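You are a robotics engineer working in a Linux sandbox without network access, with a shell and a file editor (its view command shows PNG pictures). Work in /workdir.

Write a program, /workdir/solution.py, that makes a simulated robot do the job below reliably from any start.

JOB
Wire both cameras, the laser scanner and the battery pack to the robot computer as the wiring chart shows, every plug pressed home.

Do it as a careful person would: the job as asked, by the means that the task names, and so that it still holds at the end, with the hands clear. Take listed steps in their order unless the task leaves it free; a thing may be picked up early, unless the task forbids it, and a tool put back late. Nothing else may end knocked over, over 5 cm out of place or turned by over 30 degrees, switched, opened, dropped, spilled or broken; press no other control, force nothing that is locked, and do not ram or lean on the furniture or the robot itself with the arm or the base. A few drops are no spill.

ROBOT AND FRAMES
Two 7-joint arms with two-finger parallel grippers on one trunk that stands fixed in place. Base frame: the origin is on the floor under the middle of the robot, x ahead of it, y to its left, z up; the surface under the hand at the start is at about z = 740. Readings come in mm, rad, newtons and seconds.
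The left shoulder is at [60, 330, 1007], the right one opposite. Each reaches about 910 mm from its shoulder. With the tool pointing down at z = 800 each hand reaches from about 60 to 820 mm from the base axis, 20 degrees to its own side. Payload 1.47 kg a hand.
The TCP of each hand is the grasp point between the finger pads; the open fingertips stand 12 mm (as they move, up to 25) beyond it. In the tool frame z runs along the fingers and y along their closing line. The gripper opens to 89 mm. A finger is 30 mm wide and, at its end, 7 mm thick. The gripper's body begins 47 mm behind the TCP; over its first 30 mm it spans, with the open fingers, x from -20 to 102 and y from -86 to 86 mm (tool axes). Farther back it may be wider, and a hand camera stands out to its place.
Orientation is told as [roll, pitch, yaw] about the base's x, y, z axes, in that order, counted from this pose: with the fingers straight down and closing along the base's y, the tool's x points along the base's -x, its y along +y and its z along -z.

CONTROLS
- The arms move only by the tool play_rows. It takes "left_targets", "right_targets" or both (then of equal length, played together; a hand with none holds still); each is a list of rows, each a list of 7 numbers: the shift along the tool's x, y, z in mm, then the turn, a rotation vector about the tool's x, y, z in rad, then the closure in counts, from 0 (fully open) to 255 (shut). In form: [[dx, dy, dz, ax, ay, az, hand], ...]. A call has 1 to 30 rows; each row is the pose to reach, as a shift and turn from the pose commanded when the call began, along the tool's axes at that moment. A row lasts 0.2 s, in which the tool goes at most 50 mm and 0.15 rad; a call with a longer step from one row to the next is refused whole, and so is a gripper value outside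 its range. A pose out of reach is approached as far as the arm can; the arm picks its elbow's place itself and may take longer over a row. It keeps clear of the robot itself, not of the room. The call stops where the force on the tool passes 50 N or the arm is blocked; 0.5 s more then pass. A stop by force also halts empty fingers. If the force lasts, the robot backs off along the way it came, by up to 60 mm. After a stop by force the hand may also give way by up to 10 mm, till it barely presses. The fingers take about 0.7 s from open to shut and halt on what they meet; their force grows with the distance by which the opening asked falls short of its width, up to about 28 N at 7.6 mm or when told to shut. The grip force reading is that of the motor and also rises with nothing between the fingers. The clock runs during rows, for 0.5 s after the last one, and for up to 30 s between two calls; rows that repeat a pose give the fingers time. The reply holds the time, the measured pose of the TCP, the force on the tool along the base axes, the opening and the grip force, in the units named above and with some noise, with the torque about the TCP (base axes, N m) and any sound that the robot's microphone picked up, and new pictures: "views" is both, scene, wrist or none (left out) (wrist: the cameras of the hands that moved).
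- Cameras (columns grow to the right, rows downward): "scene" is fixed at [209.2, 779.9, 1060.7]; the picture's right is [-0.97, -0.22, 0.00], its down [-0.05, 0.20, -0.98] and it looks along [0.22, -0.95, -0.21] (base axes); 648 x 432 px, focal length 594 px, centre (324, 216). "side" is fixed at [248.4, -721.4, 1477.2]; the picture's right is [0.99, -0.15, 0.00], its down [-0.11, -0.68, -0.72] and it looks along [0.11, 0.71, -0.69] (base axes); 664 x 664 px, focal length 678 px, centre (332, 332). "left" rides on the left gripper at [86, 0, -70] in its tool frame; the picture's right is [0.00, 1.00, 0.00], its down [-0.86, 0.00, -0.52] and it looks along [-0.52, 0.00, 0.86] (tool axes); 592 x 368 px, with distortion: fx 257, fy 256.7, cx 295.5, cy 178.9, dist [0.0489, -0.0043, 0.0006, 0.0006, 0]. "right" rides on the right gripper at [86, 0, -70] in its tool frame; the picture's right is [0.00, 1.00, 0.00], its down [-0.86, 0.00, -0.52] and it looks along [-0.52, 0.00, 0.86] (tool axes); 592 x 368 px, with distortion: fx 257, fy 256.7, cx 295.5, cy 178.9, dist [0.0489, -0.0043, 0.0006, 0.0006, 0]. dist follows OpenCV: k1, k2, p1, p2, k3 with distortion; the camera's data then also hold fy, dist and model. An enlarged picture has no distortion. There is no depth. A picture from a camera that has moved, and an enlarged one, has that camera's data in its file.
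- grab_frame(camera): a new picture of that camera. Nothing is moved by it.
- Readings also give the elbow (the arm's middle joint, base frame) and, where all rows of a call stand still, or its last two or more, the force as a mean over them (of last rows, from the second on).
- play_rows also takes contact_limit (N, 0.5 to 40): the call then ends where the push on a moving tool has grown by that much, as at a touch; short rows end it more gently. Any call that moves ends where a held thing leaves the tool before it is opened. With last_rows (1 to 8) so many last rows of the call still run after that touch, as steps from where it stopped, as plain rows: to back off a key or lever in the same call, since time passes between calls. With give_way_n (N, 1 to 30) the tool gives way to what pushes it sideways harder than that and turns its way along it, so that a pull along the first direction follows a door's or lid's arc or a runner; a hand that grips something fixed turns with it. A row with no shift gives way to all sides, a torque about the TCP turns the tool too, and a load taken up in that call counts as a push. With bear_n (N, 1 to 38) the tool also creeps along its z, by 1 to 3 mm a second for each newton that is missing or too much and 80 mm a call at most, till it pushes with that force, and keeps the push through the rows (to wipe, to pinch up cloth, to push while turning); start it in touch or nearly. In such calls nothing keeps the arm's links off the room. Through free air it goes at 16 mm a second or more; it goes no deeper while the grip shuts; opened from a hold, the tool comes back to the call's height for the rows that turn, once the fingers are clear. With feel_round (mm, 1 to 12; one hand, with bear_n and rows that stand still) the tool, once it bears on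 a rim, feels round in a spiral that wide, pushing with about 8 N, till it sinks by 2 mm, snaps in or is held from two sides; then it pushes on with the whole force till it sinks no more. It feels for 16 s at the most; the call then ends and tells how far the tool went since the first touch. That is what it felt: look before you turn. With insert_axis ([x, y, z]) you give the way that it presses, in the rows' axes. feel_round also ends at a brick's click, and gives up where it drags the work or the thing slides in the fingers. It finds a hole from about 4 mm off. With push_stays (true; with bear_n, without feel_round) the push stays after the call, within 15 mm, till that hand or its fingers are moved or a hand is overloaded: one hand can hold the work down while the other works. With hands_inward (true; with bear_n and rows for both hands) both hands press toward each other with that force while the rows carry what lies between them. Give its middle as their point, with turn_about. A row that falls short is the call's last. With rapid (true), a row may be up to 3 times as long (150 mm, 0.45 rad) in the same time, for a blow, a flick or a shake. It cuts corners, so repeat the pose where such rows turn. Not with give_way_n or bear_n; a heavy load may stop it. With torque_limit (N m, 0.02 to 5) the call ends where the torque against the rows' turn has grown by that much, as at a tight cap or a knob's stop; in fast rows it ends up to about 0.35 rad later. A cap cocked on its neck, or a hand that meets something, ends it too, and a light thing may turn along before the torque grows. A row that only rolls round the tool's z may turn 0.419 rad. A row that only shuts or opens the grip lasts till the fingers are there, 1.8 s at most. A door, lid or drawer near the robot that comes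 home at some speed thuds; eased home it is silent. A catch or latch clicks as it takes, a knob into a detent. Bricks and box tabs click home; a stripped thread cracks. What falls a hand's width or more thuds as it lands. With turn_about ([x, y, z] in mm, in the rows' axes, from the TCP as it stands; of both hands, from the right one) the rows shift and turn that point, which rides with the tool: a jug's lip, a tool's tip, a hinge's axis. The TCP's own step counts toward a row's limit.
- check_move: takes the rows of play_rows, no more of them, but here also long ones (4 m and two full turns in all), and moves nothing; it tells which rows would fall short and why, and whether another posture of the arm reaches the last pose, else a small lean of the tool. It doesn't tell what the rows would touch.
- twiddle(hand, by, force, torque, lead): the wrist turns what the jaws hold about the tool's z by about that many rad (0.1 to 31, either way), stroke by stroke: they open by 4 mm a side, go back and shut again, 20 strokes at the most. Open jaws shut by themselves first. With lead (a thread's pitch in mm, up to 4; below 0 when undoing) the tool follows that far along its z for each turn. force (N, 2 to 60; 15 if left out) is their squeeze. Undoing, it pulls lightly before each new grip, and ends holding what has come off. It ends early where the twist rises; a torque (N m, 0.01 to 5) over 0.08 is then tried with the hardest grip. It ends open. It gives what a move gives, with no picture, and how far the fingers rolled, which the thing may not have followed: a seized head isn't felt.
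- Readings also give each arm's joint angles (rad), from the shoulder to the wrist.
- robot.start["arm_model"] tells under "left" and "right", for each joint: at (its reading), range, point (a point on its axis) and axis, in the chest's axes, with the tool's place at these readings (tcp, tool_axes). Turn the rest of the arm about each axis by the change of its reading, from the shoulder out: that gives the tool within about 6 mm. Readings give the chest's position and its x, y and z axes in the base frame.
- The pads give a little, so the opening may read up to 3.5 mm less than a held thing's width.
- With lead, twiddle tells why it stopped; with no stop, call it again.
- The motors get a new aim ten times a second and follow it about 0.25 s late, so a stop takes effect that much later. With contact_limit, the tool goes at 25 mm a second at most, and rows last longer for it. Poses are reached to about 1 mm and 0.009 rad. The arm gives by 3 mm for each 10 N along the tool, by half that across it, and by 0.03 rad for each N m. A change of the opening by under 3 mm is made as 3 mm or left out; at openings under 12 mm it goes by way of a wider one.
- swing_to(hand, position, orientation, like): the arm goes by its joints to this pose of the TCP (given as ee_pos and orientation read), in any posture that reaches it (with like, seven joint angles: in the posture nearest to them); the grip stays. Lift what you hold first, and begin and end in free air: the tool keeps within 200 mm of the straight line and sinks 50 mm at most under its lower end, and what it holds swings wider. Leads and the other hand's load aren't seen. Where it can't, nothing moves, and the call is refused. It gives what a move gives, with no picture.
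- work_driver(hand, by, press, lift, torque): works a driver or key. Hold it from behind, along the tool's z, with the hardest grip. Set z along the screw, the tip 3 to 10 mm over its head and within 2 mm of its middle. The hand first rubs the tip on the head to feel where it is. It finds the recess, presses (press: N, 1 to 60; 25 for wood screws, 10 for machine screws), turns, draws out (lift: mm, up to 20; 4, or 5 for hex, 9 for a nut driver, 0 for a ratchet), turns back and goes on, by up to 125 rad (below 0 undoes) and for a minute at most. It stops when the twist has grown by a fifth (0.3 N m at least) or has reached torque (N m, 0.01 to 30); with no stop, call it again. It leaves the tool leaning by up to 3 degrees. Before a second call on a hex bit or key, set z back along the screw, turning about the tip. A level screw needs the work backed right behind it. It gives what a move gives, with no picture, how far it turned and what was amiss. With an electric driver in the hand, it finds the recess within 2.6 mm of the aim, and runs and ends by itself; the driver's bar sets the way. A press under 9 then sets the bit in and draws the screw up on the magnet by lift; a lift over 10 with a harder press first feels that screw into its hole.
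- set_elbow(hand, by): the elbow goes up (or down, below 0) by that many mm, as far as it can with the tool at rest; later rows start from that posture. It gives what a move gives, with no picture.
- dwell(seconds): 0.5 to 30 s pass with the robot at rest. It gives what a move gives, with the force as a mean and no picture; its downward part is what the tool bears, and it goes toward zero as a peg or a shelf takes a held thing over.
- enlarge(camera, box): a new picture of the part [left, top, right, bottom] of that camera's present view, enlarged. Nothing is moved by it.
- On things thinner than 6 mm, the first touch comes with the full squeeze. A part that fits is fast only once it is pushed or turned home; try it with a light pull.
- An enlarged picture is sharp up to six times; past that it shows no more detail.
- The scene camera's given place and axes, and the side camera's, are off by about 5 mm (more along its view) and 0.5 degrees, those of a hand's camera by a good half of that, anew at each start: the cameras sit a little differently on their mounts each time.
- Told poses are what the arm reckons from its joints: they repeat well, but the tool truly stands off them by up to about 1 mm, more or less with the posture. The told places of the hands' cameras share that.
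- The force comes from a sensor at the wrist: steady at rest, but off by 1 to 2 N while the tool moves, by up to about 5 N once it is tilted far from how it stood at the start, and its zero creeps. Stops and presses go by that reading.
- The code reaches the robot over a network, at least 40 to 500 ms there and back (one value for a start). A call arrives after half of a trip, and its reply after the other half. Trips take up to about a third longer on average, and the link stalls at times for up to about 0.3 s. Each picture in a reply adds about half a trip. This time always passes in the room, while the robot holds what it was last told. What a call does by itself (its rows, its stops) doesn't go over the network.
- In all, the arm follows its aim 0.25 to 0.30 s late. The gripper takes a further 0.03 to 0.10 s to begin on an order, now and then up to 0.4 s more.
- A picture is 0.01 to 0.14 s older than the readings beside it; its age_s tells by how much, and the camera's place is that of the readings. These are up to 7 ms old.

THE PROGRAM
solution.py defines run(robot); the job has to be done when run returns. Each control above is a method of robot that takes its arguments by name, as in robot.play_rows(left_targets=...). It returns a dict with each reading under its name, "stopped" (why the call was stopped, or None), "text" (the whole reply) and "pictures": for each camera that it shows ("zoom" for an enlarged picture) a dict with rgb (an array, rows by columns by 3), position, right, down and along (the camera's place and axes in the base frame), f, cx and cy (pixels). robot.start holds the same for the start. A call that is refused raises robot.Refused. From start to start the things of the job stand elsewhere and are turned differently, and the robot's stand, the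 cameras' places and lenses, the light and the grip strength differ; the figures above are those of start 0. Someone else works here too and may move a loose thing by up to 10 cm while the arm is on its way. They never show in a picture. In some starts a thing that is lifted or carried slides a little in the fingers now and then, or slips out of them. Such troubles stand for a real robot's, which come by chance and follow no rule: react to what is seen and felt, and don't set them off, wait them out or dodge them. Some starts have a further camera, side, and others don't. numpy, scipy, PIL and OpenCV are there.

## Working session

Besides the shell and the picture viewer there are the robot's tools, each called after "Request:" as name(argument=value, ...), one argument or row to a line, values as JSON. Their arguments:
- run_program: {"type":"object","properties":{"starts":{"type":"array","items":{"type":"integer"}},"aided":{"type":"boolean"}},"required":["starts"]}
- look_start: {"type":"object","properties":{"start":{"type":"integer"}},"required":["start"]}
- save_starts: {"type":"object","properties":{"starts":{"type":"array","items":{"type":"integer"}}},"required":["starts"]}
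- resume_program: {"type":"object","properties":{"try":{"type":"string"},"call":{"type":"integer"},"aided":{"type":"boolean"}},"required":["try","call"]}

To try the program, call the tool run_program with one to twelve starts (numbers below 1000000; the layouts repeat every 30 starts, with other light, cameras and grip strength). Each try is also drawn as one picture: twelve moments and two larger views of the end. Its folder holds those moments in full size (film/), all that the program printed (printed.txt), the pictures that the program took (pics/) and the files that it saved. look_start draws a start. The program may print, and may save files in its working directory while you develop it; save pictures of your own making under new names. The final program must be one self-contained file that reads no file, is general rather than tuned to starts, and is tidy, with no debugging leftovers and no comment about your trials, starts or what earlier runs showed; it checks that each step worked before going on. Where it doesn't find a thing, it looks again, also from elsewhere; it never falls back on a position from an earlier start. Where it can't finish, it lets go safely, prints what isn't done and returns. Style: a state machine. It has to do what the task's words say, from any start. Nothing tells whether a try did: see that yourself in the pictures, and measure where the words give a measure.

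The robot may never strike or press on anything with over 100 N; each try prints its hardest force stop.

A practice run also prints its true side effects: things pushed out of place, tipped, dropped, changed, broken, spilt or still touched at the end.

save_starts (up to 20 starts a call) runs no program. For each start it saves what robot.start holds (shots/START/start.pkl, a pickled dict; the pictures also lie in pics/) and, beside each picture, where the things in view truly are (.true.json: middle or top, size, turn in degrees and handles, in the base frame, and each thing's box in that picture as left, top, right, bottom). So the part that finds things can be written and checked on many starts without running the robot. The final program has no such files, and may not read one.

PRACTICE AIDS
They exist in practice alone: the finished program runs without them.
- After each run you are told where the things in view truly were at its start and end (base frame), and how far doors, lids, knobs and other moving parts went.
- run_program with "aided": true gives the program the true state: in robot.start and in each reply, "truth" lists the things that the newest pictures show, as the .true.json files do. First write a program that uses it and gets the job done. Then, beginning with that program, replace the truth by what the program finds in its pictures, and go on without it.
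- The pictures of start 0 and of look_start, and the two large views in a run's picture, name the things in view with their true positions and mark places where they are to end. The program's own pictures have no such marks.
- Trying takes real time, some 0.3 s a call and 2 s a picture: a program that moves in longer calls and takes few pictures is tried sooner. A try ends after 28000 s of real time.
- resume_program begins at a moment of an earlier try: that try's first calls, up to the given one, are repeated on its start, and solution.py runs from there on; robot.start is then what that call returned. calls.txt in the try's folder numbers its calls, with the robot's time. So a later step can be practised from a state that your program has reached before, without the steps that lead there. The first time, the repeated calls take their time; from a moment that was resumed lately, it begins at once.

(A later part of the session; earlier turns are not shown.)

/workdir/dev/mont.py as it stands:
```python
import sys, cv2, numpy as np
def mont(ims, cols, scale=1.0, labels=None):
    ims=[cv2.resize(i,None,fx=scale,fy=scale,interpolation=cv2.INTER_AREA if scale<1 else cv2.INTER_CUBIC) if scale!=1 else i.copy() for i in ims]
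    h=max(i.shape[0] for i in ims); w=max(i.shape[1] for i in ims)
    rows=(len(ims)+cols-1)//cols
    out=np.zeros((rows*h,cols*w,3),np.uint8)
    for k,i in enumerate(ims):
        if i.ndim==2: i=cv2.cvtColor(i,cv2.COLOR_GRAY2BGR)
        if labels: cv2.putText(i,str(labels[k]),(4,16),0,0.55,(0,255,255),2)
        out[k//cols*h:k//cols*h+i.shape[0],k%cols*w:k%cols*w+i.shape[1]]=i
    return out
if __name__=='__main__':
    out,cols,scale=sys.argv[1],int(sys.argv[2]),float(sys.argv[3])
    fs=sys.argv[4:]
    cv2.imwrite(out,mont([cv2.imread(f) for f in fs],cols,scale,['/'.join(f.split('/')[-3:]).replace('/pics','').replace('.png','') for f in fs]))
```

```bash
cd /workdir && sed -n 295,332p src/j_job.py; cat dev/show.sh; cat dev/seg.sh; ls runs | tail -8; ls runs/030_start21 | head
```

```text
    def pushes(self):
        """Push down step by step; yields the force against the push till there is a snap, then seats the plug firmly.

        The hand gives way to the side and to a twist, either of which would jam the plug.
        It aims a little toward its shoulder, away from which the arm yields.
        """
        hands, hand, held = self.hands, self.task.hand, self.task.held
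        at_rest, start = hands.load(hand), hands.aims[hand]
        inward = 0.75 * unit((hands.arms[hand].points[0] - start.p) * [1, 1, 0])
        hands.slide(hand, start.shifted(-2.5 * EZ), start.shifted(inward - 6 * EZ), stride=2)
        for _ in range(24):
            push, torque = hands.load(hand) - at_rest
            if hands.readings["stopped"] or "snap" in hands.sounds and push[2] > SEATING_PUSH:
                return
            if "snap" not in hands.sounds:
                yield push[2]
            plug = hands.aims[hand] * held
            twist = torque[2] - np.cross(plug.p - hands.aims[hand].p, push)[2] / 1000
            step = np.clip(inward + 0.4 * push * [1, 1, 0], -2, 2) - 2.5 * EZ
            plug = Pose(plug.p + step, turn(np.clip(0.2 * twist, -0.03, 0.03) * EZ) @ plug.R)
            hands.slide(hand, plug * held.inverse(), stride=2)

    def lift_from_socket(self):
        task, hands = self.task, self.hands
        pose = hands.pose(task.hand)
        if task.entry and np.linalg.norm(pose.p - task.entry.tool.p) < 40:
            hands.move(task.hand, *(Pose(place, pose.R) for place in task.entry.path()[1::-1]), stride=10)

    def let_go(self):
        self.hands.open_to(self.task.hand, max(self.hands.gap(self.task.hand) + 4, PINCH_GAP))

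    # ---- states

    def locate(self):
        """Find the rig; if the first pictures do not show it, look from other places."""
        origin = find_rig(self.hands.lenses.values())
        for shift in ([0, 0, 0], [-60, 70, 0], [60, -70, 0]):
            if origin is None:
#!/bin/bash
# show.sh run starts...
r=$1; shift
for s in "$@"; do echo "=== $s"; grep -v '^    #' /workdir/runs/${r}_start$s/log.txt | grep -v '^ held\|^ close\|^ sockets\|^/workdir\|^ entry' | sed 's/ cpu.*//; s/ p\[[^]]*\] lean.*//; s/  */ /g; s/\[ /[/g; s/ \]/]/g' | sed '/^ plug/s/ true-est\[[^]]*\]//; /^ standing/s/ true-est\[[^]]*\]//; s/ back_out / MISS /; s/ release SNAP/ SNAP/' | cut -c1-160; done
seg () 
{ 
    awk -v a=$2 -v b=$3 '/^    #[0-9]/{n=substr($1,2)+0} n>=a&&n<=b' runs/$1/log.txt | grep -v '# off' | sed 's/  */ /g; s/\[ /[/g; s/ \]/]/g' | cut -c1-${4:-200}
}
026_start89
028_start89
029_start89
030_start12
030_start17
030_start21
030_start3
030_start5
calls.txt
d001_meet.jpg
d002_meet.jpg
d003_far.jpg
d004_far.jpg
d005_far.jpg
d006_far.jpg
d007_far.jpg
d008_far.jpg
d009_far.jpg
```

```bash
cd /workdir && cat src/g_plan.py
```

```text
# ---------------------------------------------------------------- planning

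# What stands on the bench, from the rig's origin: x from, to, y from, to, top.
BLOCKS = (
    (-42, 85, -250, 250, 746), (-36, 51, -76, 76, 788), (28, 52, -63, 63, 802),
    (-40, 58, 103, 153, 778), (16, 56, 108, 148, 806), (-40, 58, -152, -104, 782),
    (-16, 37, 184, 226, 788), (-33, -16, 193, 217, 779), (-16, 37, -226, -184, 788), (-33, -16, -217, -193, 779),
    (-260, 150, -420, -316, 804), (-260, 150, -700, -420, 860),
)
ARCH_TOP = 900  # of a cord between its two sockets


class Ground:
    """A map of how high things stand on the bench."""

    def __init__(self, origin, filled=()):
        self.origin, self.corner = origin, origin[:2] + [-450, -700]
        self.heights = np.full((800, 1300), BENCH, np.float32)
        seats = [SOCKETS[name][0] for name in filled]
        self.build(self.heights, BLOCKS)
        self.build(self.heights, [(x - 3, x + 3, y - 5, y + 5, z + 28) for x, y, z in seats])
        self.build(self.heights, [(x - 2, x + 2, y - 1, y + 1, z + 50) for x, y, z in seats])
        chart = BENCH + np.minimum(1.4 * (np.arange(800) - 450 - 85), 275)
        self.heights = np.maximum(self.heights, np.float32(chart[:, None]))
        self.with_arches = self.heights.copy()
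        spans = [sorted(SOCKETS[name][0][1] for name in lead.sockets)
                 for lead in LEADS if any(name in filled for name in lead.sockets)]
        self.build(self.with_arches, [(-14, 60, low - 17, high + 17, ARCH_TOP) for low, high in spans])

    @staticmethod
    def build(heights, blocks):
        for x0, x1, y0, y1, top in blocks:
            block = heights[x0 + 447:x1 + 454, max(y0 + 697, 0):y1 + 704]
            block[:] = np.maximum(block, top)

    def cells(self, points):
        cells = np.clip(np.int32(points[..., :2] - self.corner + 0.5), 0, np.array(self.heights.shape) - 1)
        return cells[..., 0], cells[..., 1]

    def add_cords(self, view, leads):
        """Take in those of the leads that a view from above shows lying on the bench in front of the rig."""
        radius = THICK * abs(view.scale(view.on_level(view.size / 2, BENCH)))
        front = self.heights[90:410, 380:1000]
        cord_pixels, plug_pixels = (view.project(level_grid(self.corner[0] + np.arange(90, 410),
                                                            self.corner[1] + np.arange(380, 1000), BENCH + z))
                                    for z in (2.5, 7))
        for lead in leads:
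            girth = girth_map(view, lead)
            plugs = cv2.distanceTransform(np.uint8(girth < radius), cv2.DIST_L2, 5) < radius
            front[:] = np.maximum(front, BENCH + 4.5 * (sample(girth, cord_pixels) > 0.7))
            front[:] = np.maximum(front, BENCH + 2 * lead.half[2] * (sample(np.float32(plugs), plug_pixels) > 0.5))

    def headroom(self, points):
        return points[..., 2] - self.heights[self.cells(points)]

    def clearances(self, p, R, gap):
        """The room under the hand at each pose: to what stands there, and to the cords that arch over it."""
        skin, spare = hand_skin(round(gap))
        points = p[..., None, :] + skin @ np.swapaxes(R, -1, -2)
        cells = self.cells(points)
        return [(points[..., 2] - spare - heights[cells]).min(-1) for heights in (self.heights, self.with_arches)]

    def clearance(self, p, R, gap):
        return self.clearances(p, R, gap)[0]

    def crowding(self, p, R):
        """A cost for places at which the hand's body is in among the arching cords, where it may catch."""
        points = p[..., None, :] + BODY_SKIN @ R.T
        return short(max((points[..., 2] - self.with_arches[self.cells(points)]).min(), -55), -5, 11)


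@dataclass
class Grasp:
    tool: Pose
    back: np.ndarray  # the way from which the hand comes
    gap: float        # the opening with which it comes
    cost: float
    style: tuple = ()
    onward: list = ()  # the options for where it goes from here

    def path(self):
        """Places of the tool: high above, looking at the plug, at the plug, and lifted."""
        look = self.tool.p + 32 * self.back
        return np.array([[*look[:2], max(look[2] + 50, TRAVEL_LEVEL)], look, self.tool.p,
                         [*self.tool.p[:2], max(look[2], CARRY_LEVEL)]])

    def hindrance(self, ground):
        """A cost for what is in the hand's way; infinite if there is no room."""
        high, look, low, lifted = self.path()
        way = np.vstack([np.linspace(high, look, 8), np.linspace(look, low, 6), np.linspace(low, lifted, 10)])
        room = ground.clearance(way, self.tool.R, self.gap).min()
        return ground.crowding(way, self.tool.R) if room > -0.25 else np.inf


class Hoist(Grasp):
    """A grasp by which a plug is drawn out of its socket, and its lead up into the air."""

    def path(self):
        return np.vstack([super().path()[:3], hoisting(self.tool)])


def hoisting(tool):
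    """Places of a tool that holds a plug in its socket: with the plug out, clear of the arching cords, and high up."""
    away = tool.p + 50 * (EZ - unit(tool.R[:, 2] * [1, 1, 0]))
    return np.array([tool.p + 16 * EZ, *np.linspace(away, [*away[:2], HOIST_LEVEL], 3)])


TRAVEL_LEVEL, CARRY_LEVEL, HOIST_LEVEL = 910.0, 850.0, 1200.0
WORST_TOLL = 25.0
PINCH_GAP = 24.0

# How the hand may stand to a plug: with its camera over the tip (1) or over the cord (-1),
# the angle in degrees between fingers and plug, and how much less that is liked.
STYLES = {(1, 35): 0.5, (1, 45): 0.0, (1, 55): 0.0, (1, 63): 1.0, (-1, 62): 1.0, (-1, 72): 0.0, (-1, 80): 0.7}
CANTS = np.radians([0, -10, 10, -20, 20, -32, 32, -45, 45])


def grasps(lead, plug, ground):
    """The ways to take a plug, the best first.

    The hand leans back over the cord and takes the plug's body with one corner of its
    fingers, so that they end behind the body's front and the plug can go home.
    """
    plug, found = unrolled(lead, plug), []
    for quarter, style, cant in itertools.product(range(4), STYLES, CANTS):
        frame = rolled(plug, quarter * np.pi / 2 + cant)
        if frame.R[2, 2] < -0.2 or abs(cant) > 0.6 and not lead.keyless:
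            continue
        flip, lean = style[0], np.radians(style[1])
        R = frame.R @ turn((np.pi / 2 + lean) * EY) @ turn((flip + 1) * np.pi / 2 * EZ)
        half_height = lead.half[1 if quarter % 2 else 2]
        gap = span(lead, plug.R, R[:, 1]) + 8
        ahead = lead.half[0] - 3 - FINGER_WIDTH * np.sin(lean)
        depths = np.arange(-half_height - 3, half_height - 3, 0.4)
        places = frame.apply([[ahead, 0, depth] for depth in depths]) - R @ [-flip * FINGER_WIDTH / 2, 0, FINGER_END]
        free = ground.clearance(places, R, gap) > -0.2
        if not free.any():
            continue
        grasp = Grasp(Pose(places[free.argmax()], R), frame.R[:, 2], gap, 0, style)
        area, spread = pad_touch(lead, grasp.tool.inverse() * plug)
        grasp.cost = STYLES[style] + short(area, 36, 7) + short(spread, 4.3, 1.0) + grasp.hindrance(ground)
        grasp.cost += (cant / 0.6) ** 2 if lead.keyless else (cant / 0.25) ** 2 + 1.5 * (quarter % 2)
        if np.isfinite(grasp.cost):
            found.append(grasp)
    return sorted(found, key=lambda grasp: grasp.cost)


def pad_touch(lead, held):
    """The area in which a pad touches a plug that is held so, and how far it spreads from its middle.

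    The larger both are, the less the plug can twist or get away.
    """
    way = unit(held.R[:, 0] * [1, 0, 1])
    across = np.cross(way, EY)
    half_height = lead.half[1] if abs(across @ held.R[:, 1]) > 0.7 else lead.half[2]
    flat = np.array([lead.half[0] - 1, half_height - lead.rounding, 0])
    points = held.p + space_grid(-flat, flat - 0.5, 1) @ [way, across, EY]
    touch = points[(np.abs(points[:, 0]) < FINGER_WIDTH / 2) & (points[:, 2] < FINGER_END - 2)]
    return len(touch), np.linalg.norm(touch - touch.mean(0), axis=1).mean() if len(touch) else 0.0


@dataclass
class Entry:
    """One way to hold a plug over its socket."""
    heading: float
    tool: Pose  # with the plug home
    cost: float

    def away(self):
        return -unit(self.tool.R[:, 2] * [1, 1, 0])

    def path(self):
        """Places of the tool: on the way in, over the socket, with the plug home, and drawn away."""
        return self.tool.p + np.array([[45, 50], [0, 45], [0, 0], [50, 20], [60, 130]]) @ [self.away(), EZ]


def entries(lead, held, socket, ground):
    """The ways to bring a plug, held so in the tool's frame, home into a socket."""
    found = []
    for heading in np.arange(0, 2 * np.pi, np.pi / (6 if lead.keyless else 1)):
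        entry = Entry(heading, seated(lead, socket, heading) * held.inverse(), 0)
        path = entry.path() + 4 * EZ
        way = np.vstack([np.linspace(a, b, 5) for a, b in zip(path, path[1:])])
        room = ground.clearance(way, entry.tool.R, span(lead, held.R, EY) + 4).min()
        if room > 0 and entry.away()[0] < 0.6:
            entry.cost = short(room, 5, 3) + 2 * (1 + entry.away()[0]) ** 2 + ground.crowding(way, entry.tool.R)
            found.append(entry)
    return sorted(found, key=lambda entry: entry.cost)[:5]


def fit_for(lead, plug, options, socket, ground):
    """Of the grasps, the best of each style with which the plug can go into a socket."""
    found = []
    for grasp in options:
        if sum(other.style == grasp.style for other in found) < 2 and grasp.cost < options[0].cost + 25:
            onward = entries(lead, squared(lead, grasp.tool.inverse() * plug), socket, ground)[:3]
            found += [replace(grasp, onward=onward)] if onward else []
    return found


@dataclass
class Rest:
    """One way to lay down what is held."""
    tool: Pose
    cost: float = 0.0
    slant: tuple = (0, 0, 30)  # from there to where the hand begins to sink

    def path(self):
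        top = self.tool.p + self.slant
        return np.linspace([*top[:2], max(top[2], CARRY_LEVEL)], self.tool.p, 3)


def rests(lead, held, anchor, reach, ground, heading=np.pi):
    """The ways to lay a spot of a lead, held so in the tool's frame, about so far from an anchor and in front of it.

    It is best laid clear of other cords and of the rig.  A plug held by its broad sides is tipped to fall flat.
    """
    way = unit(held.R[:, 0] * [1, 0, 1])
    up = unit(way[2] * way - EZ)
    level = Pose(held.p, np.stack([way, np.cross(up, way), up], 1))
    tips = (0.9, -0.9) if abs(held.R[1, 2]) > 0.6 and not lead.keyless else (0,)
    found = []
    for bearing, more, tip in itertools.product(np.radians(range(-45, 46, 15)), (0, 16, -16), tips):
        outward = turn((heading + bearing) * EZ)
        spot = Pose([*(anchor + (reach + more) * outward[:, 0])[:2], BENCH + 10], outward)
        rest = rolled(spot, tip) * level.inverse()
        lift = max(3 - ground.clearance(rest.p, rest.R, PINCH_GAP), 0)
        cluttered = ground.headroom(spot.apply(space_grid([-24, -20, 0], [16, 20, 0], 2))) < 9
        x, y, _ = spot.p - ground.origin
        if lift < 25 and abs(y) < 255:
            cost = (bearing / 0.45) ** 2 + (more / 20) ** 2 + (lift / 12) ** 2 + short(-x, min(reach, 150), 15)
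            found.append(Rest(rest.shifted(lift * EZ), cost + 4 * cluttered.any() + 9 * cluttered.mean()))
    return sorted(found, key=lambda rest: rest.cost)[:5]


def spreads(lead, held, ground):
    """The ways to lay out, along the front of the rig, a lead that hangs by a plug held so in the tool's frame."""
    found = []
    for x, side in itertools.product((-170, -205), (1, -1)):
        options = rests(lead, held, ground.origin + x * EX, lead.length / 2, ground, side * np.pi / 2)
        found += [replace(rest, slant=(0, -0.8 * side * lead.length, lead.length + 60)) for rest in options[:3]]
    return found


def pinches(lead, spot, radius, anchor, reach, ground):
    """The ways to take a spot of a lead, which is that thick, from above and lay it in front of an anchor."""
    found = []
    flat = pointing(unit(spot.R[:, 0] * [1, 1, 0] + 1e-3 * EX))
    gaps = (PINCH_GAP, PINCH_GAP / 2) if radius < THICK else (PINCH_GAP,)
    for gap, flip, tilt, cant in itertools.product(gaps, (0, np.pi), (0, -0.4, 0.4), (0, -0.3, 0.3, -0.6, 0.6)):
        R = flat @ turn([cant, 0, 0]) @ turn([0, tilt, 0]) @ TOOL_DOWN @ turn(flip * EZ)
        bites = np.arange(11, 3.4, -0.5)
        places = spot.p + (bites[:, None] - radius - FINGER_END) * R[:, 2]
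        free = ground.clearance(places, R, gap) > 0.3
        grasp = Grasp(Pose(places[free.argmax()], R), -R[:, 2], gap, 3 * (gap < PINCH_GAP))
        grasp.cost += 6 * (tilt ** 2 + cant ** 2) + short(bites[free.argmax()], 9, 2)
        grasp.cost += grasp.hindrance(ground) if free.any() else np.inf
        if np.isfinite(grasp.cost):
            found.append(grasp)
    found = [replace(grasp, onward=rests(lead, grasp.tool.inverse() * spot, anchor, reach, ground))
             for grasp in sorted(found, key=lambda grasp: grasp.cost)[:6]]
    return [grasp for grasp in found if grasp.onward]


def natural_reach(lead):
    """How far from a plug that is home the lead's other plug lies when the cord is at ease."""
    return 0.7 * lead.length - 15


def trailing_cost(lead, plug, others, name, rig):
    """How badly a lead's other plug will lie once the first is in the named socket.

    It lies best when the cord has drawn it a little way after it, clear of the rig and not far from its own
    socket.  If it has to be carried round the first plug, the cord is twisted.  A plug that is carried toward
    the other pushes that ahead of it, which must not go off the bench.
    """
    if not others:
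        return 0.0
    socket, onward = rig.socket(name), rig.socket(lead.port if name == lead.device else lead.device)
    way = (others[0].p - socket) * [1, 1, 0]
    apart, natural = np.linalg.norm(way), natural_reach(lead)
    ends = socket + way * min(1, (natural + 15) / apart)
    cost = short(apart - natural, 20, 14) + short(natural - apart, -60, 110)
    cost += short(others[0].R[:, 0] @ unit(way), 0.7, 0.2) + short(rig.origin[0] - ends[0], 85, 16)
    cost += short(-abs(ends[1] - onward[1]), -140, 70)
    cost += 4 * (not lead.keyless and unit(way)[1] * np.sign(onward[1] - socket[1]) < -0.5)
    pushed = others[0].p[1] + 0.5 * (socket[1] - plug.p[1]) - rig.origin[1]
    return cost + short(-abs(pushed + 10), -255, 12)


def travel(a, b):
    """A cost for the swing between each of the postures a and each of b."""
    change = np.abs(a[:, None] - b)
    return 0.25 * change.max(2) ** 2 + 0.2 * change.sum(2)


def distinct(costs, keys, most):
    """The numbers of the cheapest few whose keys differ from each other."""
    picked = []
    for k in np.argsort(costs)[:400]:
        if len(picked) < most and np.isfinite(costs[k]) and (np.abs(keys[picked] - keys[k]).max(1) > 0.35).all():
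            picked.append(k)
    return picked


@dataclass
class Plan:
    cost: float
    option: object
    postures: np.ndarray


class Planner:
    """Picks postures for one arm while the other stands still."""

    def __init__(self, hands, hand, ground):
        other = HANDS[1 - HANDS.index(hand)]
        centres, radii = hands.arms[other].balls(hands.joints(other)[None])
        self.arm, self.now, self.ground, self.others = hands.arms[hand], hands.joints(hand), ground, (centres[0], radii)
        self.hubs = hands.hubs[hand]

    def toll(self, stops, leash):
        """The cost of a swing.

        With a lead in the hand, leash is a place and how far from it the tool may go.  The
        tool should then go straight, for the stiff cord pushes its other end about.
        """
        between = np.vstack([np.linspace(a, b, 5)[1:] for a, b in zip(stops, stops[1:])])
        p, R, _, _ = self.arm.forward(between)
        room, room_to_arches = self.ground.clearances(p, R, 30)
        cost = self.arm.strain(between, self.ground, self.others, nimble=False)
        cost += short(room, 25, 8) + short(room, 8, 0.8) + short(np.maximum(room_to_arches, -10), 25, 9)
        turning = angle_between(R[1:], R[:-1]).sum()
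        if leash is None:
            return cost.max() + turning ** 2 / 20 + 0.2 * len(stops)
        cost += short(leash[1] - np.linalg.norm(p - leash[0], axis=1), 0, 12)
        ends, steps = p[[0, -1], 2], np.diff(self.arm.forward(stops)[0][:, :2], axis=0)
        cost += short(ends.max() + 20 - p[:, 2], 0, 25) + short(p[:, 2], ends.min() - 10, 15)
        detour = np.linalg.norm(steps, axis=1).sum() - np.linalg.norm(steps.sum(0))
        return cost.max() + turning ** 2 / 5 + (detour / 45) ** 2

    def route(self, start, goal, leash=None):
        """The cost of the best swing between two postures, and the postures after the first."""
        found = [(self.toll(stops, leash), stops[1:]) for stops in self.arm.swings(start, goal)]
        return min(found, key=lambda route: route[0])

    def detour(self, goal):
        """Like route, for the empty hand from here, by way of another posture if that is much better."""
        found = [self.route(self.now, goal)]
        for hub in self.hubs if found[0][0] > 10 else ():
            there, on = self.route(self.now, hub), self.route(hub, goal)
            found.append((max(there[0], on[0]) + 4, np.vstack([there[1], on[1]])))
        return min(found, key=lambda route: route[0])

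    def postures(self, options):
        R, paths = np.array([o.tool.R for o in options]), np.array([o.path() for o in options])
        which, first, last, cost = self.arm.postures(R, paths, self.ground, self.others, self.now)
        return which, first, last, cost + np.array([o.cost for o in options])[which]

    def plans(self, options, leash=None, worst_toll=WORST_TOLL):
        """Plans to reach one of the options from here, the best first."""
        if not options:
            return []
        which, first, _, cost = self.postures(options)
        cost = cost + travel(self.now[None], first)[0]
        found = []
        for k in distinct(cost, first, 20):
            if len(found) < 3 or cost[k] + 1 < min(plan.cost for plan in found):
                toll, stops = self.route(self.now, first[k], leash) if leash else self.detour(first[k])
                if toll < worst_toll:
                    found.append(Plan(cost[k] + toll, options[which[k]], stops))
        return sorted(found, key=lambda plan: plan.cost)

    def grasp_plans(self, options, leash):
        """Like plans, for grasps, of which only those count from which the hand can go onward."""
        if not options:
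            return []
        onward = [(k, entry) for k, grasp in enumerate(options) for entry in grasp.onward]
        which, first, lifted, cost = self.postures(options)
        way, over, _, then = self.postures([entry for _, entry in onward])
        cost = (cost + 0.3 * travel(self.now[None], first)[0])[:, None] + then + travel(lifted, over)
        cost[which[:, None] != np.array([k for k, _ in onward])[way]] = np.inf
        found = []
        for i in distinct(cost.min(1), first, 12) if cost.size else ():
            j = cost[i].argmin()
            if len(found) < 2 or cost[i, j] + 2 < min(plan.cost for plan in found):
                carry = self.route(lifted[i], over[j], leash)[0]
                toll, stops = self.detour(first[i]) if carry < WORST_TOLL else (np.inf, None)
                if toll < WORST_TOLL:
                    found.append(Plan(cost[i, j] + 0.4 * toll + carry, options[which[i]], stops))
        return sorted(found, key=lambda plan: plan.cost)


@dataclass
class Stand:
    """A pose to go to and stay at."""
    tool: Pose
    cost: float = 0.0

    def path(self):
        return self.tool.p[None]


def watch_stand(origin, hand, nearer=0.0):
    """From where a hand sees all the leads and is out of the other's way."""
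    side = SIDE[hand]
    place = origin + [-230 + 0.4 * nearer, side * (340 - nearer), 1130]
    return Stand(looking(place, origin + [-50, side * 30, BENCH], EX))


def search_stands(origin, hand):
    """From where a hand sees between the rig's parts and behind them."""
    side = SIDE[hand]
    return [Stand(looking(origin + [x, side * y, 1070], origin + [-50, side * 40, BENCH], EX), (x / 50) ** 2)
            for x in (0, -40, -80, -120) for y in (170, 220)]
```

```bash
cd /workdir && dev/show.sh 030 21 | head -75 | cut -c1-200
```

```text
=== 21
UPPER ['red', 'green', 'orange', 'purple'] of 4
 plug red p[-68.6 -150.4 745.9] d[7 -100 -1] roll2 [0.86, 0.83] d003
 plug red p[-86.2 140.4 745.7] d[-6 100 0] roll-2 [0.95, 0.96] d005
#37 TASK red 12 V right y-150 plan19.9 grasp13.8 (-1, 80)
 plug green p[-137.1 -127.5 746.2] d[9 -100 0] roll1 [0.8, 0.77] d007
 plug green p[-153.2 203.5 746.] d[-1 100 1] roll0 [0.88, 0.93] d009
#41 TASK green LASER right y204 plan6.7 grasp1.1 (1, 45)
 press 1 SNAP at [0.1 -0.4 2.9] 2.5@3 3.2@5 5.9@4 6.5@7 7.3@9 7.8@11 8.2@14 8.8@13 12.7@15 12.7@17 end [0. 0.3] [0. -0.5]
 plug green p[-118.6 -96.8 750.7] d[-72 -68 -15] roll90 [0.8, 0.82] d014
#81 TASK green NET right y-97 plan13.1 grasp3.7 (1, 45)
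 plug green p[-118.7 -97.2 750.9] d[-72 -68 -14] roll90 [0.5, 0.32] d016
 standing green [-0.6 -0.4 0.2] [0.82, 0.85] d018
#98 TASK green LASER right y128 plan2.9 grasp0.1 (1, 45)
#98 DONE search
#110 DONE hoist
#114 DONE lay_down
 plug green p[-304.2 106. 744.9] d[-60 80 6] roll13 [0.55, 0.74] d022
 plug green p[-345.8 -96.1 747.2] d[86 -51 1] roll4 [0.79, 0.79] d024
#125 TASK green NET right y-96 plan6.8 grasp0.0 (-1, 72)
!! take: the fingers met something over the green plug
 plug green p[-303.8 110.9 745.] d[-53 85 5] roll15 [0.47, 0.72] d027
 noplug green [134.7 -26.8 745.3] ['d029', 'd030']
 noplug green [170.7 139.2 745.3] ['d031', 'd032']
 plug green p[-303.7 110.9 745.1] d[-53 85 5] roll14 [0.54, 0.77] d033
#149 TASK green NET right y111 plan8.7 grasp4.7 (1, 35)
 plug green p[-301.1 112.3 745.9] d[-48 87 4] roll17 [0.66, 0.95] d035
 plug green p[-343.8 -92.7 750.6] d[83 -55 -3] roll69 [0.94, 0.0] d037
#164 TASK green NET right y-93 plan8.8 grasp2.0 (1, 45)
#164 DONE search
 REFUSED right [0.11, -0.67, 1.24, 2.24, -0.01, 1.41, 1.16] [-0.09, -0.6, 1.65, 2.2, -0.0, 1.41, 1.92]
!! take: the fingers met something over the green plug
 plug green p[-302.8 118.9 745.4] d[-44 90 4] roll19 [0.34, 0.42] d040
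 plug green p[-345.6 -95.8 748.4] d[85 -52 0] roll4 [0.72, 0.78] d042
#187 TASK green NET left y-96 plan9.5 grasp1.1 (1, 45)
 REFUSED left [1.47, -0.26, 0.1, 2.48, 1.36, -0.25, -1.13] [1.71, 0.07, 0.38, 2.53, 2.01, -0.93, -0.71]
!! take: the fingers met something over the green plug
 plug green p[-303.2 119.5 744.8] d[-43 90 4] roll20 [0.61, 0.73] d045
 noplug green [170.7 147.2 744.3] ['d047', 'd048']
 plug green p[-345.6 -96.4 747.9] d[85 -53 0] roll4 [0.78, 0.8] d049
#209 TASK green NET left y-96 plan10.2 grasp1.6 (-1, 62)
 plug green p[-303. 121. 744.] d[42 -91 -4] roll161 [0.26, 0.54] d051
 noplug green [174.7 147.2 744.3] ['d053', 'd054']
 plug green p[-346.4 -96.1 747.6] d[83 -56 -1] roll6 [0.91, 0.0] d055
#226 TASK green LASER right y-96 plan10.0 grasp1.2 (1, 55)
#226 DONE search
!! take: the fingers met something over the green plug
 plug green p[-302.6 120.7 744.7] d[-42 91 4] roll19 [0.34, 0.46] d058
 plug green p[-345.2 -96.2 747.7] d[85 -53 0] roll4 [0.78, 0.81] d060
#247 TASK green NET left y-96 plan10.1 grasp1.6 (-1, 62)
 plug green p[-302.8 120.8 744.1] d[43 -90 -2] roll161 [0.11, 0.32] d062
 plug green p[-346.7 -97.1 747.6] d[83 -56 -1] roll6 [0.91, 0.0] d064
#262 TASK green NET right y-97 plan4.3 grasp1.1 (1, 35)
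#262 DONE search
 REFUSED right [2.23, 0.5, -1.14, 1.93, 0.06, 2.0, 2.56] [2.5, 0.17, -0.68, 2.22, -0.5, 1.56, 2.58]
!! take: the fingers met something over the green plug
UPPER ['red', 'orange', 'purple'] of 3
 plug red p[-68.4 -150.5 746.] d[7 -100 -2] roll2 [0.73, 0.6] d067
 plug red p[-86.1 140.4 745.7] d[-6 100 0] roll-1 [0.81, 0.86] d069
#283 TASK red 12 V right y140 plan3.2 grasp0.9 (-1, 72)
 plug red p[-86. 139.6 745.9] d[-7 100 2] roll12 [0.45, 0.64] d071
 plug red p[-68.3 -150.2 746.8] d[5 -100 1] roll-9 [0.67, 0.7] d073
#298 TASK red 12 V right y-150 plan21.4 grasp13.8 (-1, 80)
#298 TASK red None right y140 plan5.2 grasp0.0 ()
#298 DONE search
#306 DONE fetch
#310 DONE lay_down
 under orange red d076
UPPER ['red', 'purple'] of 3
 plug red p[-55.5 -233.5 748.5] d[-7 -100 -1] roll45 [0.5, 0.31] d079
 plug red p[-148.9 -51. 748.8] d[-97 -26 0] roll-43 [0.78, 0.85] d081
#326 TASK red 12 V right y-51 plan3.5 grasp0.0 (-1, 72)
 fail d084 [[0.3]] true-est[0.4 0.1 0.1]
!! take: the red plug is not seen in the hand
#340 DONE lay_down
```

```bash
cd /workdir && . dev/seg.sh; seg 030_start21 105 140 170; ls runs/030_start21/ | sed -n 18,34p; ls runs/030_start21/film; ls runs/ | grep 030
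```

```text
 #105 play_ r t125 p[441.6 199.9 807.9] q[0.9 0.7 0.2 1.7 -1.3 0.9 -1.1] F[1.3 1.4 0.] M[-15. 17. -14.] gap24.8 
 #106 play_ r t127 p[441.5 199.8 808.] q[0.9 0.7 0.2 1.7 -1.3 0.9 -1.1] F[1.1 1. 0.2] M[-15. 16. -14.] gap17.2 
 #107 play_ r t129 p[441.5 200. 824.] q[0.9 0.7 0.2 1.7 -1.3 0.9 -1.1] F[1.3 1.4 -0.3] M[-14. 15. -14.] gap16.8 heard: pop
 #108 play_ r t132 p[392.2 200.2 857.9] q[1. 0.6 0.3 1.8 -1.2 1. -1.1] F[1.3 1.5 -0.2] M[-15. 16. -13.] gap16.8 
 #109 play_ r t146 p[391.3 199.8 1199.8] q[1. 0.3 0.4 1.2 -0.9 1.5 -1.8] F[1.1 1.4 -0.4] M[-14. 14. -14.] gap16.8 
 held p[-2. 0. 25.4] lean45.0 yaw0.3 roll-0.8 area 95 gap 16.8 [0.69] true-est[-0.9 0.3 0.] d021
#110 DONE hoist
 #111 swing r t149 p[285.7 66.6 1157.4] q[1. -0.1 0.2 1.6 -0.2 1.5 -1.6] F[0.1 0.4 -0.7] M[-8. 4. -3.] gap16.8 
 #112 swing r t150 p[180.6 -67.3 1115.9] q[1.1 -0.8 -0.4 2.4 0.5 1.5 -1.6] F[0.6 -1.4 -0.3] M[13. 5. -11.] gap16.8 
 #113 play_ r t155 p[180.8 161.2 795.7] q[1.4 0.4 -0.3 2.2 1.4 0.9 -2.4] F[0.3 -1.4 -0.3] M[15. 2. -14.] gap16.8 
 #114 play_ r t156 p[181. 161.3 771.3] q[1.3 0.5 -0.3 2.2 1.4 0.8 -2.4] F[0.1 -1.5 -0.1] M[14. -2. -16.] gap16.8 
#114 DONE lay_down
 #115 play_ r t158 p[181. 161.3 771.4] q[1.3 0.5 -0.3 2.2 1.4 0.8 -2.4] F[0.1 -1.4 0.1] M[14. -2. -16.] gap23.9 
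 #116 play_ r t160 p[195.6 145.7 940.4] q[1.3 0. -0.3 2.2 1. 1. -2.] F[0.2 -1.6 -0.4] M[19. 5. -15.] gap23.9 
 #117 swing r t162 p[295.9 -22.1 1052.9] q[1.1 -0.5 -0.5 2.3 0.6 1.2 -2.4] F[0.8 -1.5 -0.5] M[18. 11. -5.] gap23.9 
 #118 swing r t163 p[315.2 -215.1 1062.3] q[1. -1. -0.8 2.4 0.1 1.4 -2.8] F[1.3 -0.9 -0.4] M[14. 16. 6.] gap23.9 
 plug green p[-304.2 106. 744.9] d[-60 80 6] roll13 [0.55, 0.74] true-est[0.4 0.6 0.7] d022
 plug green p[-345.8 -96.1 747.2] d[86 -51 1] roll4 [0.79, 0.79] true-est[-0.2 -0.3 -0.5] d024
#125 TASK green NET right y-96 plan6.8 grasp0.0 (-1, 72) p[-3.7 -0. 23.7] lean-72.3 yaw-0.0 roll4.4 cpu3.1
 #126 play_ r t170 p[315.1 -214.7 1062.3] q[1. -1. -0.8 2.4 0.1 1.4 -2.8] F[1.3 -1.2 -0.5] M[17. 15. 6.] gap23.9 
 #127 swing r t171 p[281.6 -129.1 1029.7] q[1.1 -0.8 -0.4 2.5 -0. 1.3 -2.2] F[0.4 -0.5 -0.3] M[7. 6. -3.] gap23.9 
 #128 swing r t173 p[216.5 -57.8 977.8] q[1.2 -0.5 -0.1 2.5 -0.1 1.2 -1.6] F[0.1 0.7 -0.1] M[-10. 2. -2.] gap23.9 
 #129 swing r t174 p[118.9 -18.6 909.9] q[1.3 -0.3 0.3 2.5 -0.2 1.1 -1.] F[0.3 0.9 -0.4] M[-14. 4. -6.] gap23.9 
 #130 play_ r t176 p[119.3 -18.4 799.5] q[1.2 -0.1 0.3 2.7 -0.4 0.7 -0.8] F[-0.2 0.9 -0.3] M[-13. -2. -5.] gap23.9 
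 close p[-346.1 -96.5 746.7] d[85 -52 0] roll0 cost0.0 (-1, 72) p[-3.5 -0. 24.5] lean-72.0 yaw-0.0 roll0.0 [0.78] true-est[0.1 0.1 0.] d026
 #132 play_ r t178 p[119.5 -18.9 781.9] q[1.2 -0. 0.3 2.7 -0.4 0.7 -0.7] F[0. 1.2 -0.2] M[-17. 1. -7.] gap23.9 
 #133 play_ r t180 p[119.7 -18.7 773.2] q[1.2 0. 0.3 2.7 -0.5 0.7 -0.7] F[0. 1.1 0.1] M[-14. 3. -6.] gap23.9 
!! take: the fingers met something over the green plug
 #134 play_ r t181 p[119.6 -18.7 773.2] q[1.2 0. 0.3 2.7 -0.5 0.7 -0.7] F[0. 1. -0.1] M[-14. 2. -6.] gap28.0 
 #135 play_ r t183 p[111.5 -14.3 944.4] q[1.3 -0.4 0.3 2.5 -0.2 1.2 -1.] F[0.3 1.2 -0.5] M[-19. 4. -6.] gap28.0 
 #136 swing r t185 p[211.8 -57.9 1008.8] q[1.2 -0.6 -0.1 2.5 -0.1 1.3 -1.5] F[0. 0.4 -0.3] M[-8. 1. -2.] gap28.0 
 #137 swing r t186 p[280. -132.5 1050.3] q[1.2 -0.8 -0.5 2.5 -0.1 1.3 -2.1] F[0.8 -0.3 -0.2] M[5. 11. -1.] gap28.0 
 #138 swing r t188 p[315.3 -215. 1062.6] q[1.1 -1. -0.8 2.5 -0. 1.4 -2.7] F[1.2 -1.3 -0.3] M[14. 13. 3.] gap28.0 
 plug green p[-303.8 110.9 745.] d[-53 85 5] roll15 [0.47, 0.72] true-est[-0.1 0.7 -0.4] d027
 noplug green [134.7 -26.8 745.3] ['d029', 'd030']
 noplug green [170.7 139.2 745.3] ['d031', 'd032']
 plug green p[-303.7 110.9 745.1] d[-53 85 5] roll14 [0.54, 0.77] true-est[-0.2 0.7 -0.4] d033
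#149 TASK green NET right y111 plan8.7 grasp4.7 (1, 35) p[-9.6 -0. 28.4] lean35.0 yaw-0.0 roll10.0 cpu2.8
d017_far.jpg
d018_stand.jpg
d019_stand.jpg
d020_close.jpg
d021_held.jpg
d022_far.jpg
d023_far.jpg
d024_far.jpg
d025_far.jpg
d026_close.jpg
d027_far.jpg
d028_far.jpg
d029_none.jpg
d030_none.jpg
d031_none.jpg
d032_none.jpg
d033_far.jpg
00_0s.png
01_37s.png
02_89s.png
03_125s.png
04_208s.png
05_301s.png
06_473s.png
07_650s.png
08_803s.png
09_940s.png
10_1157s.png
11_1329s.png
030_start12
030_start17
030_start21
030_start3
030_start5
```

```bash
cd /workdir && python dev/mont.py /tmp/m1.png 2 0.8 runs/030_start21/film/04_208s.png runs/030_start21/film/11_1329s.png runs/030_start21/d026_close.jpg runs/030_start21/d022_far.jpg; head -20 runs/030_start21/log.txt | cut -c1-200; grep -h -i "origin" runs/024_start*/log.txt | head -12
```

```text
    #1 play_ l t2 p[ 367.6  281.3 1097. ] q[ 1.1 -0.8 -0.6  2.2 -0.4  1.6 -2.5] F[0.1 0.1 0. ] M[-1.  1.  0.] gap36.0  
    # off [ 0.1 -0.1  0. ]
    #2 swing l t4 p[ 318.4  356.9 1062.9] q[ 1.  -1.2 -1.   2.2 -0.2  1.7 -2.8] F[ 0.   0.5 -0.2] M[-6. -1.  2.] gap36.0  
    #3 play_ r t5 p[ 454.2  -90.8 1002.1] q[ 0.5 -0.1  0.1  2.   0.   1.2 -2.6] F[-0.2  0.  -0.2] M[-1. -2. -1.] gap36.8  
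    # off [ 0.1 -0.2  0.1]
    #4 swing r t6 p[ 385.5 -153.3 1032.8] q[ 0.8 -0.5 -0.3  2.3  0.   1.1 -2.6] F[ 0.7 -0.6  0.1] M[6. 9. 2.] gap36.8  
    #5 swing r t8 p[ 318.5 -217.2 1062.6] q[ 1.  -1.  -0.8  2.4  0.1  1.4 -2.8] F[ 1.3 -1.4  0. ] M[13. 13.  7.] gap36.8  
    # off [ 0.2 -0.4  0.1]
 sockets 7 origin [477.1  73.    0.2] [ 0.2 -0.1  1.4] [0. 0. 0.]
    # off [ 0.1 -0.2 -0.4]
 sockets 7 origin [477.3  71.6   0. ] [-0.4 -0.2  2.6] [ 0.6 -0.1  1.4]
    #9 swing l t11 p[ 406.6  166.1 1202.9] q[ 1.1 -0.8 -0.7  2.2  0.4  1.1 -2.4] F[-0.2  0.1 -0.3] M[3. 1. 3.] gap36.0  
    #10 swing l t13 p[ 481.7   15.8 1216.8] q[ 1.  -0.4 -0.4  2.2  1.   0.5 -2.1] F[-0.1  0.2  0. ] M[8. 1. 2.] gap36.0  
    #11 swing l t14 p[ 501.6  -32.1 1060.3] q[ 1.  -0.1 -0.1  2.2  1.6 -0.1 -1.7] F[ 0.  -0.1 -0.2] M[13.  3.  1.] gap36.0  
    #12 swing l t16 p[369.2  55.2 856.5] q[ 1.1  0.3  0.   2.2  2.2 -0.8 -1.3] F[-0.3 -0.2  0. ] M[10.  0.  0.] gap36.0  
    # off [-0.3 -0.2 -0.4]
    # off [-0.3 -0.2 -0.4]
 sockets 4 origin [474.9  71.9  -0.3] [ 1.  -0.8  4.2] [ 0.5 -1.2  1.5]
    #16 swing l t19 p[ 502.4  -29.2 1054.4] q[ 0.9 -0.1 -0.1  2.2  1.6 -0.1 -1.7] F[-0.2  0.   0.6] M[18.  8.  0.] gap36.0  
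    #17 swing l t20 p[ 486.2   18.7 1209. ] q[ 1.  -0.4 -0.5  2.2  1.   0.5 -2.1] F[ 0.1  0.1 -0.3] M[ 7.  2. -2.] gap36.0  
 sockets 7 origin [573.1 -21.8  -0.1] [-0.2  0.1 -1.1] [0. 0. 0.]
 sockets 7 origin [575.1 -26.3  -0.4] [-2.2  0.5  3. ] [ 1.6 -1.   4.1]
 sockets 4 origin [575.2 -28.3  -0.2] [-4.6  0.9  3.9] [ 0.8 -0.7  2.3]
 sockets 4 origin [574.5 -27.7   0.8] [-4.5  1.   3.9] [2.2 2.  2.7]
 sockets 1 origin [574.6 -27.7   0.7] 12 V[0.9 0.3 0.3]
 sockets 1 origin [574.6 -27.8   0.8] BATT[ 0.2 -0.8  0.2]
 sockets 1 origin [574.7 -27.7   0.8] LASER[0.5 0.7 0.1]
 sockets 0 origin [574.7 -27.7   0.8]
 sockets 1 origin [574.7 -27.7   0.8] CAM B[0.4 0.4 0.2]
 sockets 1 origin [574.8 -27.7   0.8] LEFT[ 0.5 -0.5  0.2]
 sockets 1 origin [574.8 -27.8   0.8] RIGHT[ 0.  -0.5  0.1]
 sockets 1 origin [574.8 -27.7   0.8] CAM A[0.5 0.4 0.2]
```

View /tmp/m1.png

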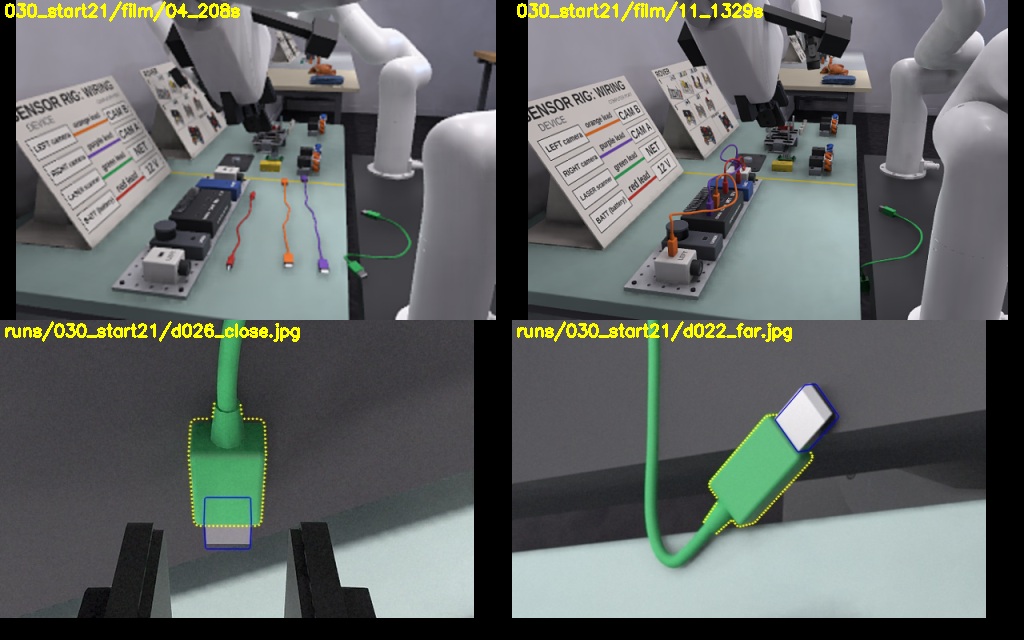

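```bash
cd /workdir && cat src/a_head.py src/b_geom.py | head -140; grep -n "class Lead" -A48 src/e_rig.py src/f_plug.py | cut -c1-170 | head -90; ls shots | tr '\n' ' '
```

```text
"""Wire the sensor rig: two cameras, the laser scanner and the battery pack to the computer.

The plugs lie on the bench and the sockets face up.  Each plug is therefore taken
with a leaning hand, turned nose down, lined up with its socket in the hand
camera's picture and pressed home.  Lengths are in mm, angles in rad.
"""
import functools
import itertools
import re
from collections import Counter
from dataclasses import dataclass, replace

import cv2
import numpy as np
from scipy.optimize import least_squares
from scipy.spatial.transform import Rotation

cv2.setNumThreads(1)

# ---------------------------------------------------------------- geometry

EX, EY, EZ = np.eye(3)
HANDS = ("left", "right")
SIDE = {"left": 1.0, "right": -1.0}
TOOL_DOWN = np.diag([-1.0, 1.0, -1.0])


def unit(v):
    v = np.asarray(v, float)
    return v / np.linalg.norm(v, axis=-1, keepdims=True)


def turn(vector):
    return Rotation.from_rotvec(vector).as_matrix()


def turn_vector(matrix):
    return Rotation.from_matrix(matrix).as_rotvec()


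def angle_between(a, b):
    """Angle between two orientations."""
    trace = np.einsum("...ij,...ij->...", a, b)
    return np.arccos(np.clip((trace - 1) / 2, -1, 1))


class Pose:
    """A place p and an orientation R, whose columns are the axes."""

    def __init__(self, p, R):
        self.p, self.R = np.array(p, float), np.array(R, float)

    def __mul__(self, other):
        return Pose(self.p + self.R @ other.p, self.R @ other.R)

    def inverse(self):
        return Pose(-self.R.T @ self.p, self.R.T)

    def apply(self, points):
        return np.asarray(points, float) @ self.R.T + self.p

    def shifted(self, by):
        return Pose(self.p + by, self.R)

    def nudged(self, step):
        """Shifted by step[:3] and turned by step[3:6], both in its own axes."""
        return self * Pose(step[:3], turn(step[3:6]))

    def toward(self, other, share):
        swing = turn_vector(self.R.T @ other.R)
        return Pose(self.p + share * (other.p - self.p), self.R @ turn(share * swing))


class View:
    """A picture together with its camera (x right, y down, z along the view)."""

    def __init__(self, picture, mount_error=None):
        self.rgb = np.ascontiguousarray(picture["rgb"][:, :, :3])
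        u, _, vt = np.linalg.svd(np.stack([picture[k] for k in ("right", "down", "along")], 1))
        self.camera = Pose(picture["position"], u @ vt)
        if mount_error is not None:
            self.camera = self.camera * mount_error
        self.f = np.array([picture["f"], picture.get("fy", picture["f"])], float)
        self.centre = np.array([picture["cx"], picture["cy"]], float) - 0.5
        self.dist = np.array(picture.get("dist", np.zeros(5)), float)
        self.size = np.array(self.rgb.shape[1::-1])
        self.colours = {}
        self.covers = []  # outlines of what stands in front of the plugs

    def project(self, points):
        local = (np.asarray(points, float) - self.camera.p) @ self.camera.R
        flat = local[..., :2] / np.maximum(local[..., 2:], 1e-3)
        if self.dist.any():
            r2 = np.minimum((flat ** 2).sum(-1, keepdims=True), 4.0)
            flat = flat * (1 + self.dist[0] * r2 + self.dist[1] * r2 ** 2)
        return self.centre + self.f * flat

    def rays(self, pixels):
        bent = (np.asarray(pixels, float) - self.centre) / self.f
        flat = bent
        for _ in range(5 if self.dist.any() else 0):
            r2 = (flat ** 2).sum(-1, keepdims=True)
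            flat = bent / (1 + self.dist[0] * r2 + self.dist[1] * r2 ** 2)
        return unit(np.concatenate([flat, np.ones_like(flat[..., :1])], -1)) @ self.camera.R.T

    def on_level(self, pixels, z):
        rays = self.rays(pixels)
        return self.camera.p + rays * (z - self.camera.p[2]) / np.minimum(rays[..., 2:], -1e-3)

    def scale(self, point):
        """Pixels to the mm at that point."""
        return self.f[0] / ((point - self.camera.p) @ self.camera.R[:, 2])

    def shows(self, pixels, margin=0):
        return ((pixels >= margin) & (pixels <= self.size - 1 - margin)).all(-1)


def sample(image, pixels):
    """Values of an image at fractional pixels; zero outside of it."""
    pixels = np.clip(np.asarray(pixels, np.float32), -9, 9000)
    flat = pixels.reshape(-1, 2)
    count = len(flat)
    grid = np.zeros((-(-count // 1024) * 1024, 2), np.float32)
    grid[:count] = flat
    values = cv2.remap(image, grid.reshape(-1, 1024, 2), None, cv2.INTER_LINEAR)
    return values.reshape(-1, *image.shape[2:])[:count].reshape(pixels.shape[:-1] + image.shape[2:])


def level_grid(xs, ys, z):
    x, y = np.meshgrid(xs, ys, indexing="ij")
    return np.stack([x, y, np.full(x.shape, float(z))], -1)


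src/f_plug.py:22:class Lead:
src/f_plug.py-23-    """One lead: its colour, the shape of its two plugs and the sockets that it joins."""
src/f_plug.py-24-
src/f_plug.py-25-    def __init__(self, name, port, device, length, hue, tint, body, rounding, tip):
src/f_plug.py-26-        self.name, self.port, self.device, self.length = name, port, device, length
src/f_plug.py-27-        self.sockets = (port, device)
src/f_plug.py-28-        self.hue, self.tint = hue, np.array(tint, np.float32)
src/f_plug.py-29-        self.half = np.array(body) / 2
src/f_plug.py-30-        self.rounding = rounding
src/f_plug.py-31-        self.keyless = SOCKETS[port][1] == "barrel"
src/f_plug.py-32-        self.depth = tip[0]
src/f_plug.py-33-        self.nose = np.array([self.half[0] + self.depth, 0, 0])
src/f_plug.py-34-        self.body = rounded_box(np.zeros(3), self.half, rounding)
src/f_plug.py-35-        self.tip = rounded_box(self.nose - [self.depth / 2, 0, 0], np.array(tip) / 2, 0.5)
src/f_plug.py-36-        self.boot = cone(-self.half[0], 3.85, -self.half[0] - 10, 2.7)
src/f_plug.py-37-        self.stub = cone(-self.half[0] - 9, CORD_RADIUS, -self.half[0] - 18, CORD_RADIUS)
src/f_plug.py-38-
src/f_plug.py-39-    def layers(self, view):
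src/f_plug.py-40-        """The picture's mask of this colour, and how strongly each pixel is tinted with it."""
src/f_plug.py-41-        if self.name not in view.colours:
src/f_plug.py-42-            rgb = cv2.GaussianBlur(view.rgb.astype(np.float32), (0, 0), 0.7)
src/f_plug.py-43-            hue, saturation, value = cv2.split(cv2.cvtColor(rgb, cv2.COLOR_RGB2HSV))
src/f_plug.py-44-            mask = np.abs((hue - self.hue[0] + 180) % 360 - 180) < self.hue[1]
src/f_plug.py-45-            mask &= (saturation > 0.36) & (saturation * value > 9)
src/f_plug.py-46-            view.colours[self.name] = mask.astype(np.float32), (rgb @ self.tint) * 200 / (value + 100)
src/f_plug.py-47-        return view.colours[self.name]
src/f_plug.py-48-
src/f_plug.py-49-
src/f_plug.py-50-LEADS = (
src/f_plug.py-51-    Lead("red", "12 V", "BATT", 245, (356, 13), (1, -1, 0), (27.5, 11.6, 11.6), 3.8, (10, 5.5, 5.5)),
src/f_plug.py-52-    Lead("green", "NET", "LASER", 285, (135, 22), (0, 1, -1), (28, 17, 12), 1.6, (13, 12, 8)),
src/f_plug.py-53-    Lead("orange", "CAM B", "LEFT", 325, (23, 13), (1, 0, -1), (28, 17, 10), 1.6, (9, 12, 4.5)),
src/f_plug.py-54-    Lead("purple", "CAM A", "RIGHT", 365, (264, 20), (0, -1, 1), (28, 17, 10), 1.6, (9, 12, 4.5)),
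src/f_plug.py-55-)
src/f_plug.py-56-THICK = 4.2  # more than a cord's or a boot's radius, less than a plug's
src/f_plug.py-57-NUDGES = np.diag([0.1, 0.1, 0.1, 0.005, 0.005, 0.005])
src/f_plug.py-58-
src/f_plug.py-59-
src/f_plug.py-60-def hull(view, points):
src/f_plug.py-61-    """The points that make the outline of a convex part, in order, and their pixels."""
src/f_plug.py-62-    pixels = view.project(points)
src/f_plug.py-63-    order = cv2.convexHull(pixels.astype(np.float32), returnPoints=False)[:, 0]
src/f_plug.py-64-    return points[order], pixels[order]
src/f_plug.py-65-
src/f_plug.py-66-
src/f_plug.py-67-def within(polygon, pixels, margin):
src/f_plug.py-68-    edges = np.roll(polygon, -1, 0) - polygon
src/f_plug.py-69-    normals = unit(edges[:, ::-1] * [1, -1] + 1e-12)
src/f_plug.py-70-    return (((pixels[:, None] - polygon) * normals).sum(2) < margin).all(1)
0 1 10 1001 11 12 123456 13 14 15 16 17 18 19 2 20 2002 21 22 23 24 25 26 27 28 29 3 3003 4 4004 5 5005 51 6 6006 654321 7 7007 8 8008 89 9 9009 
```

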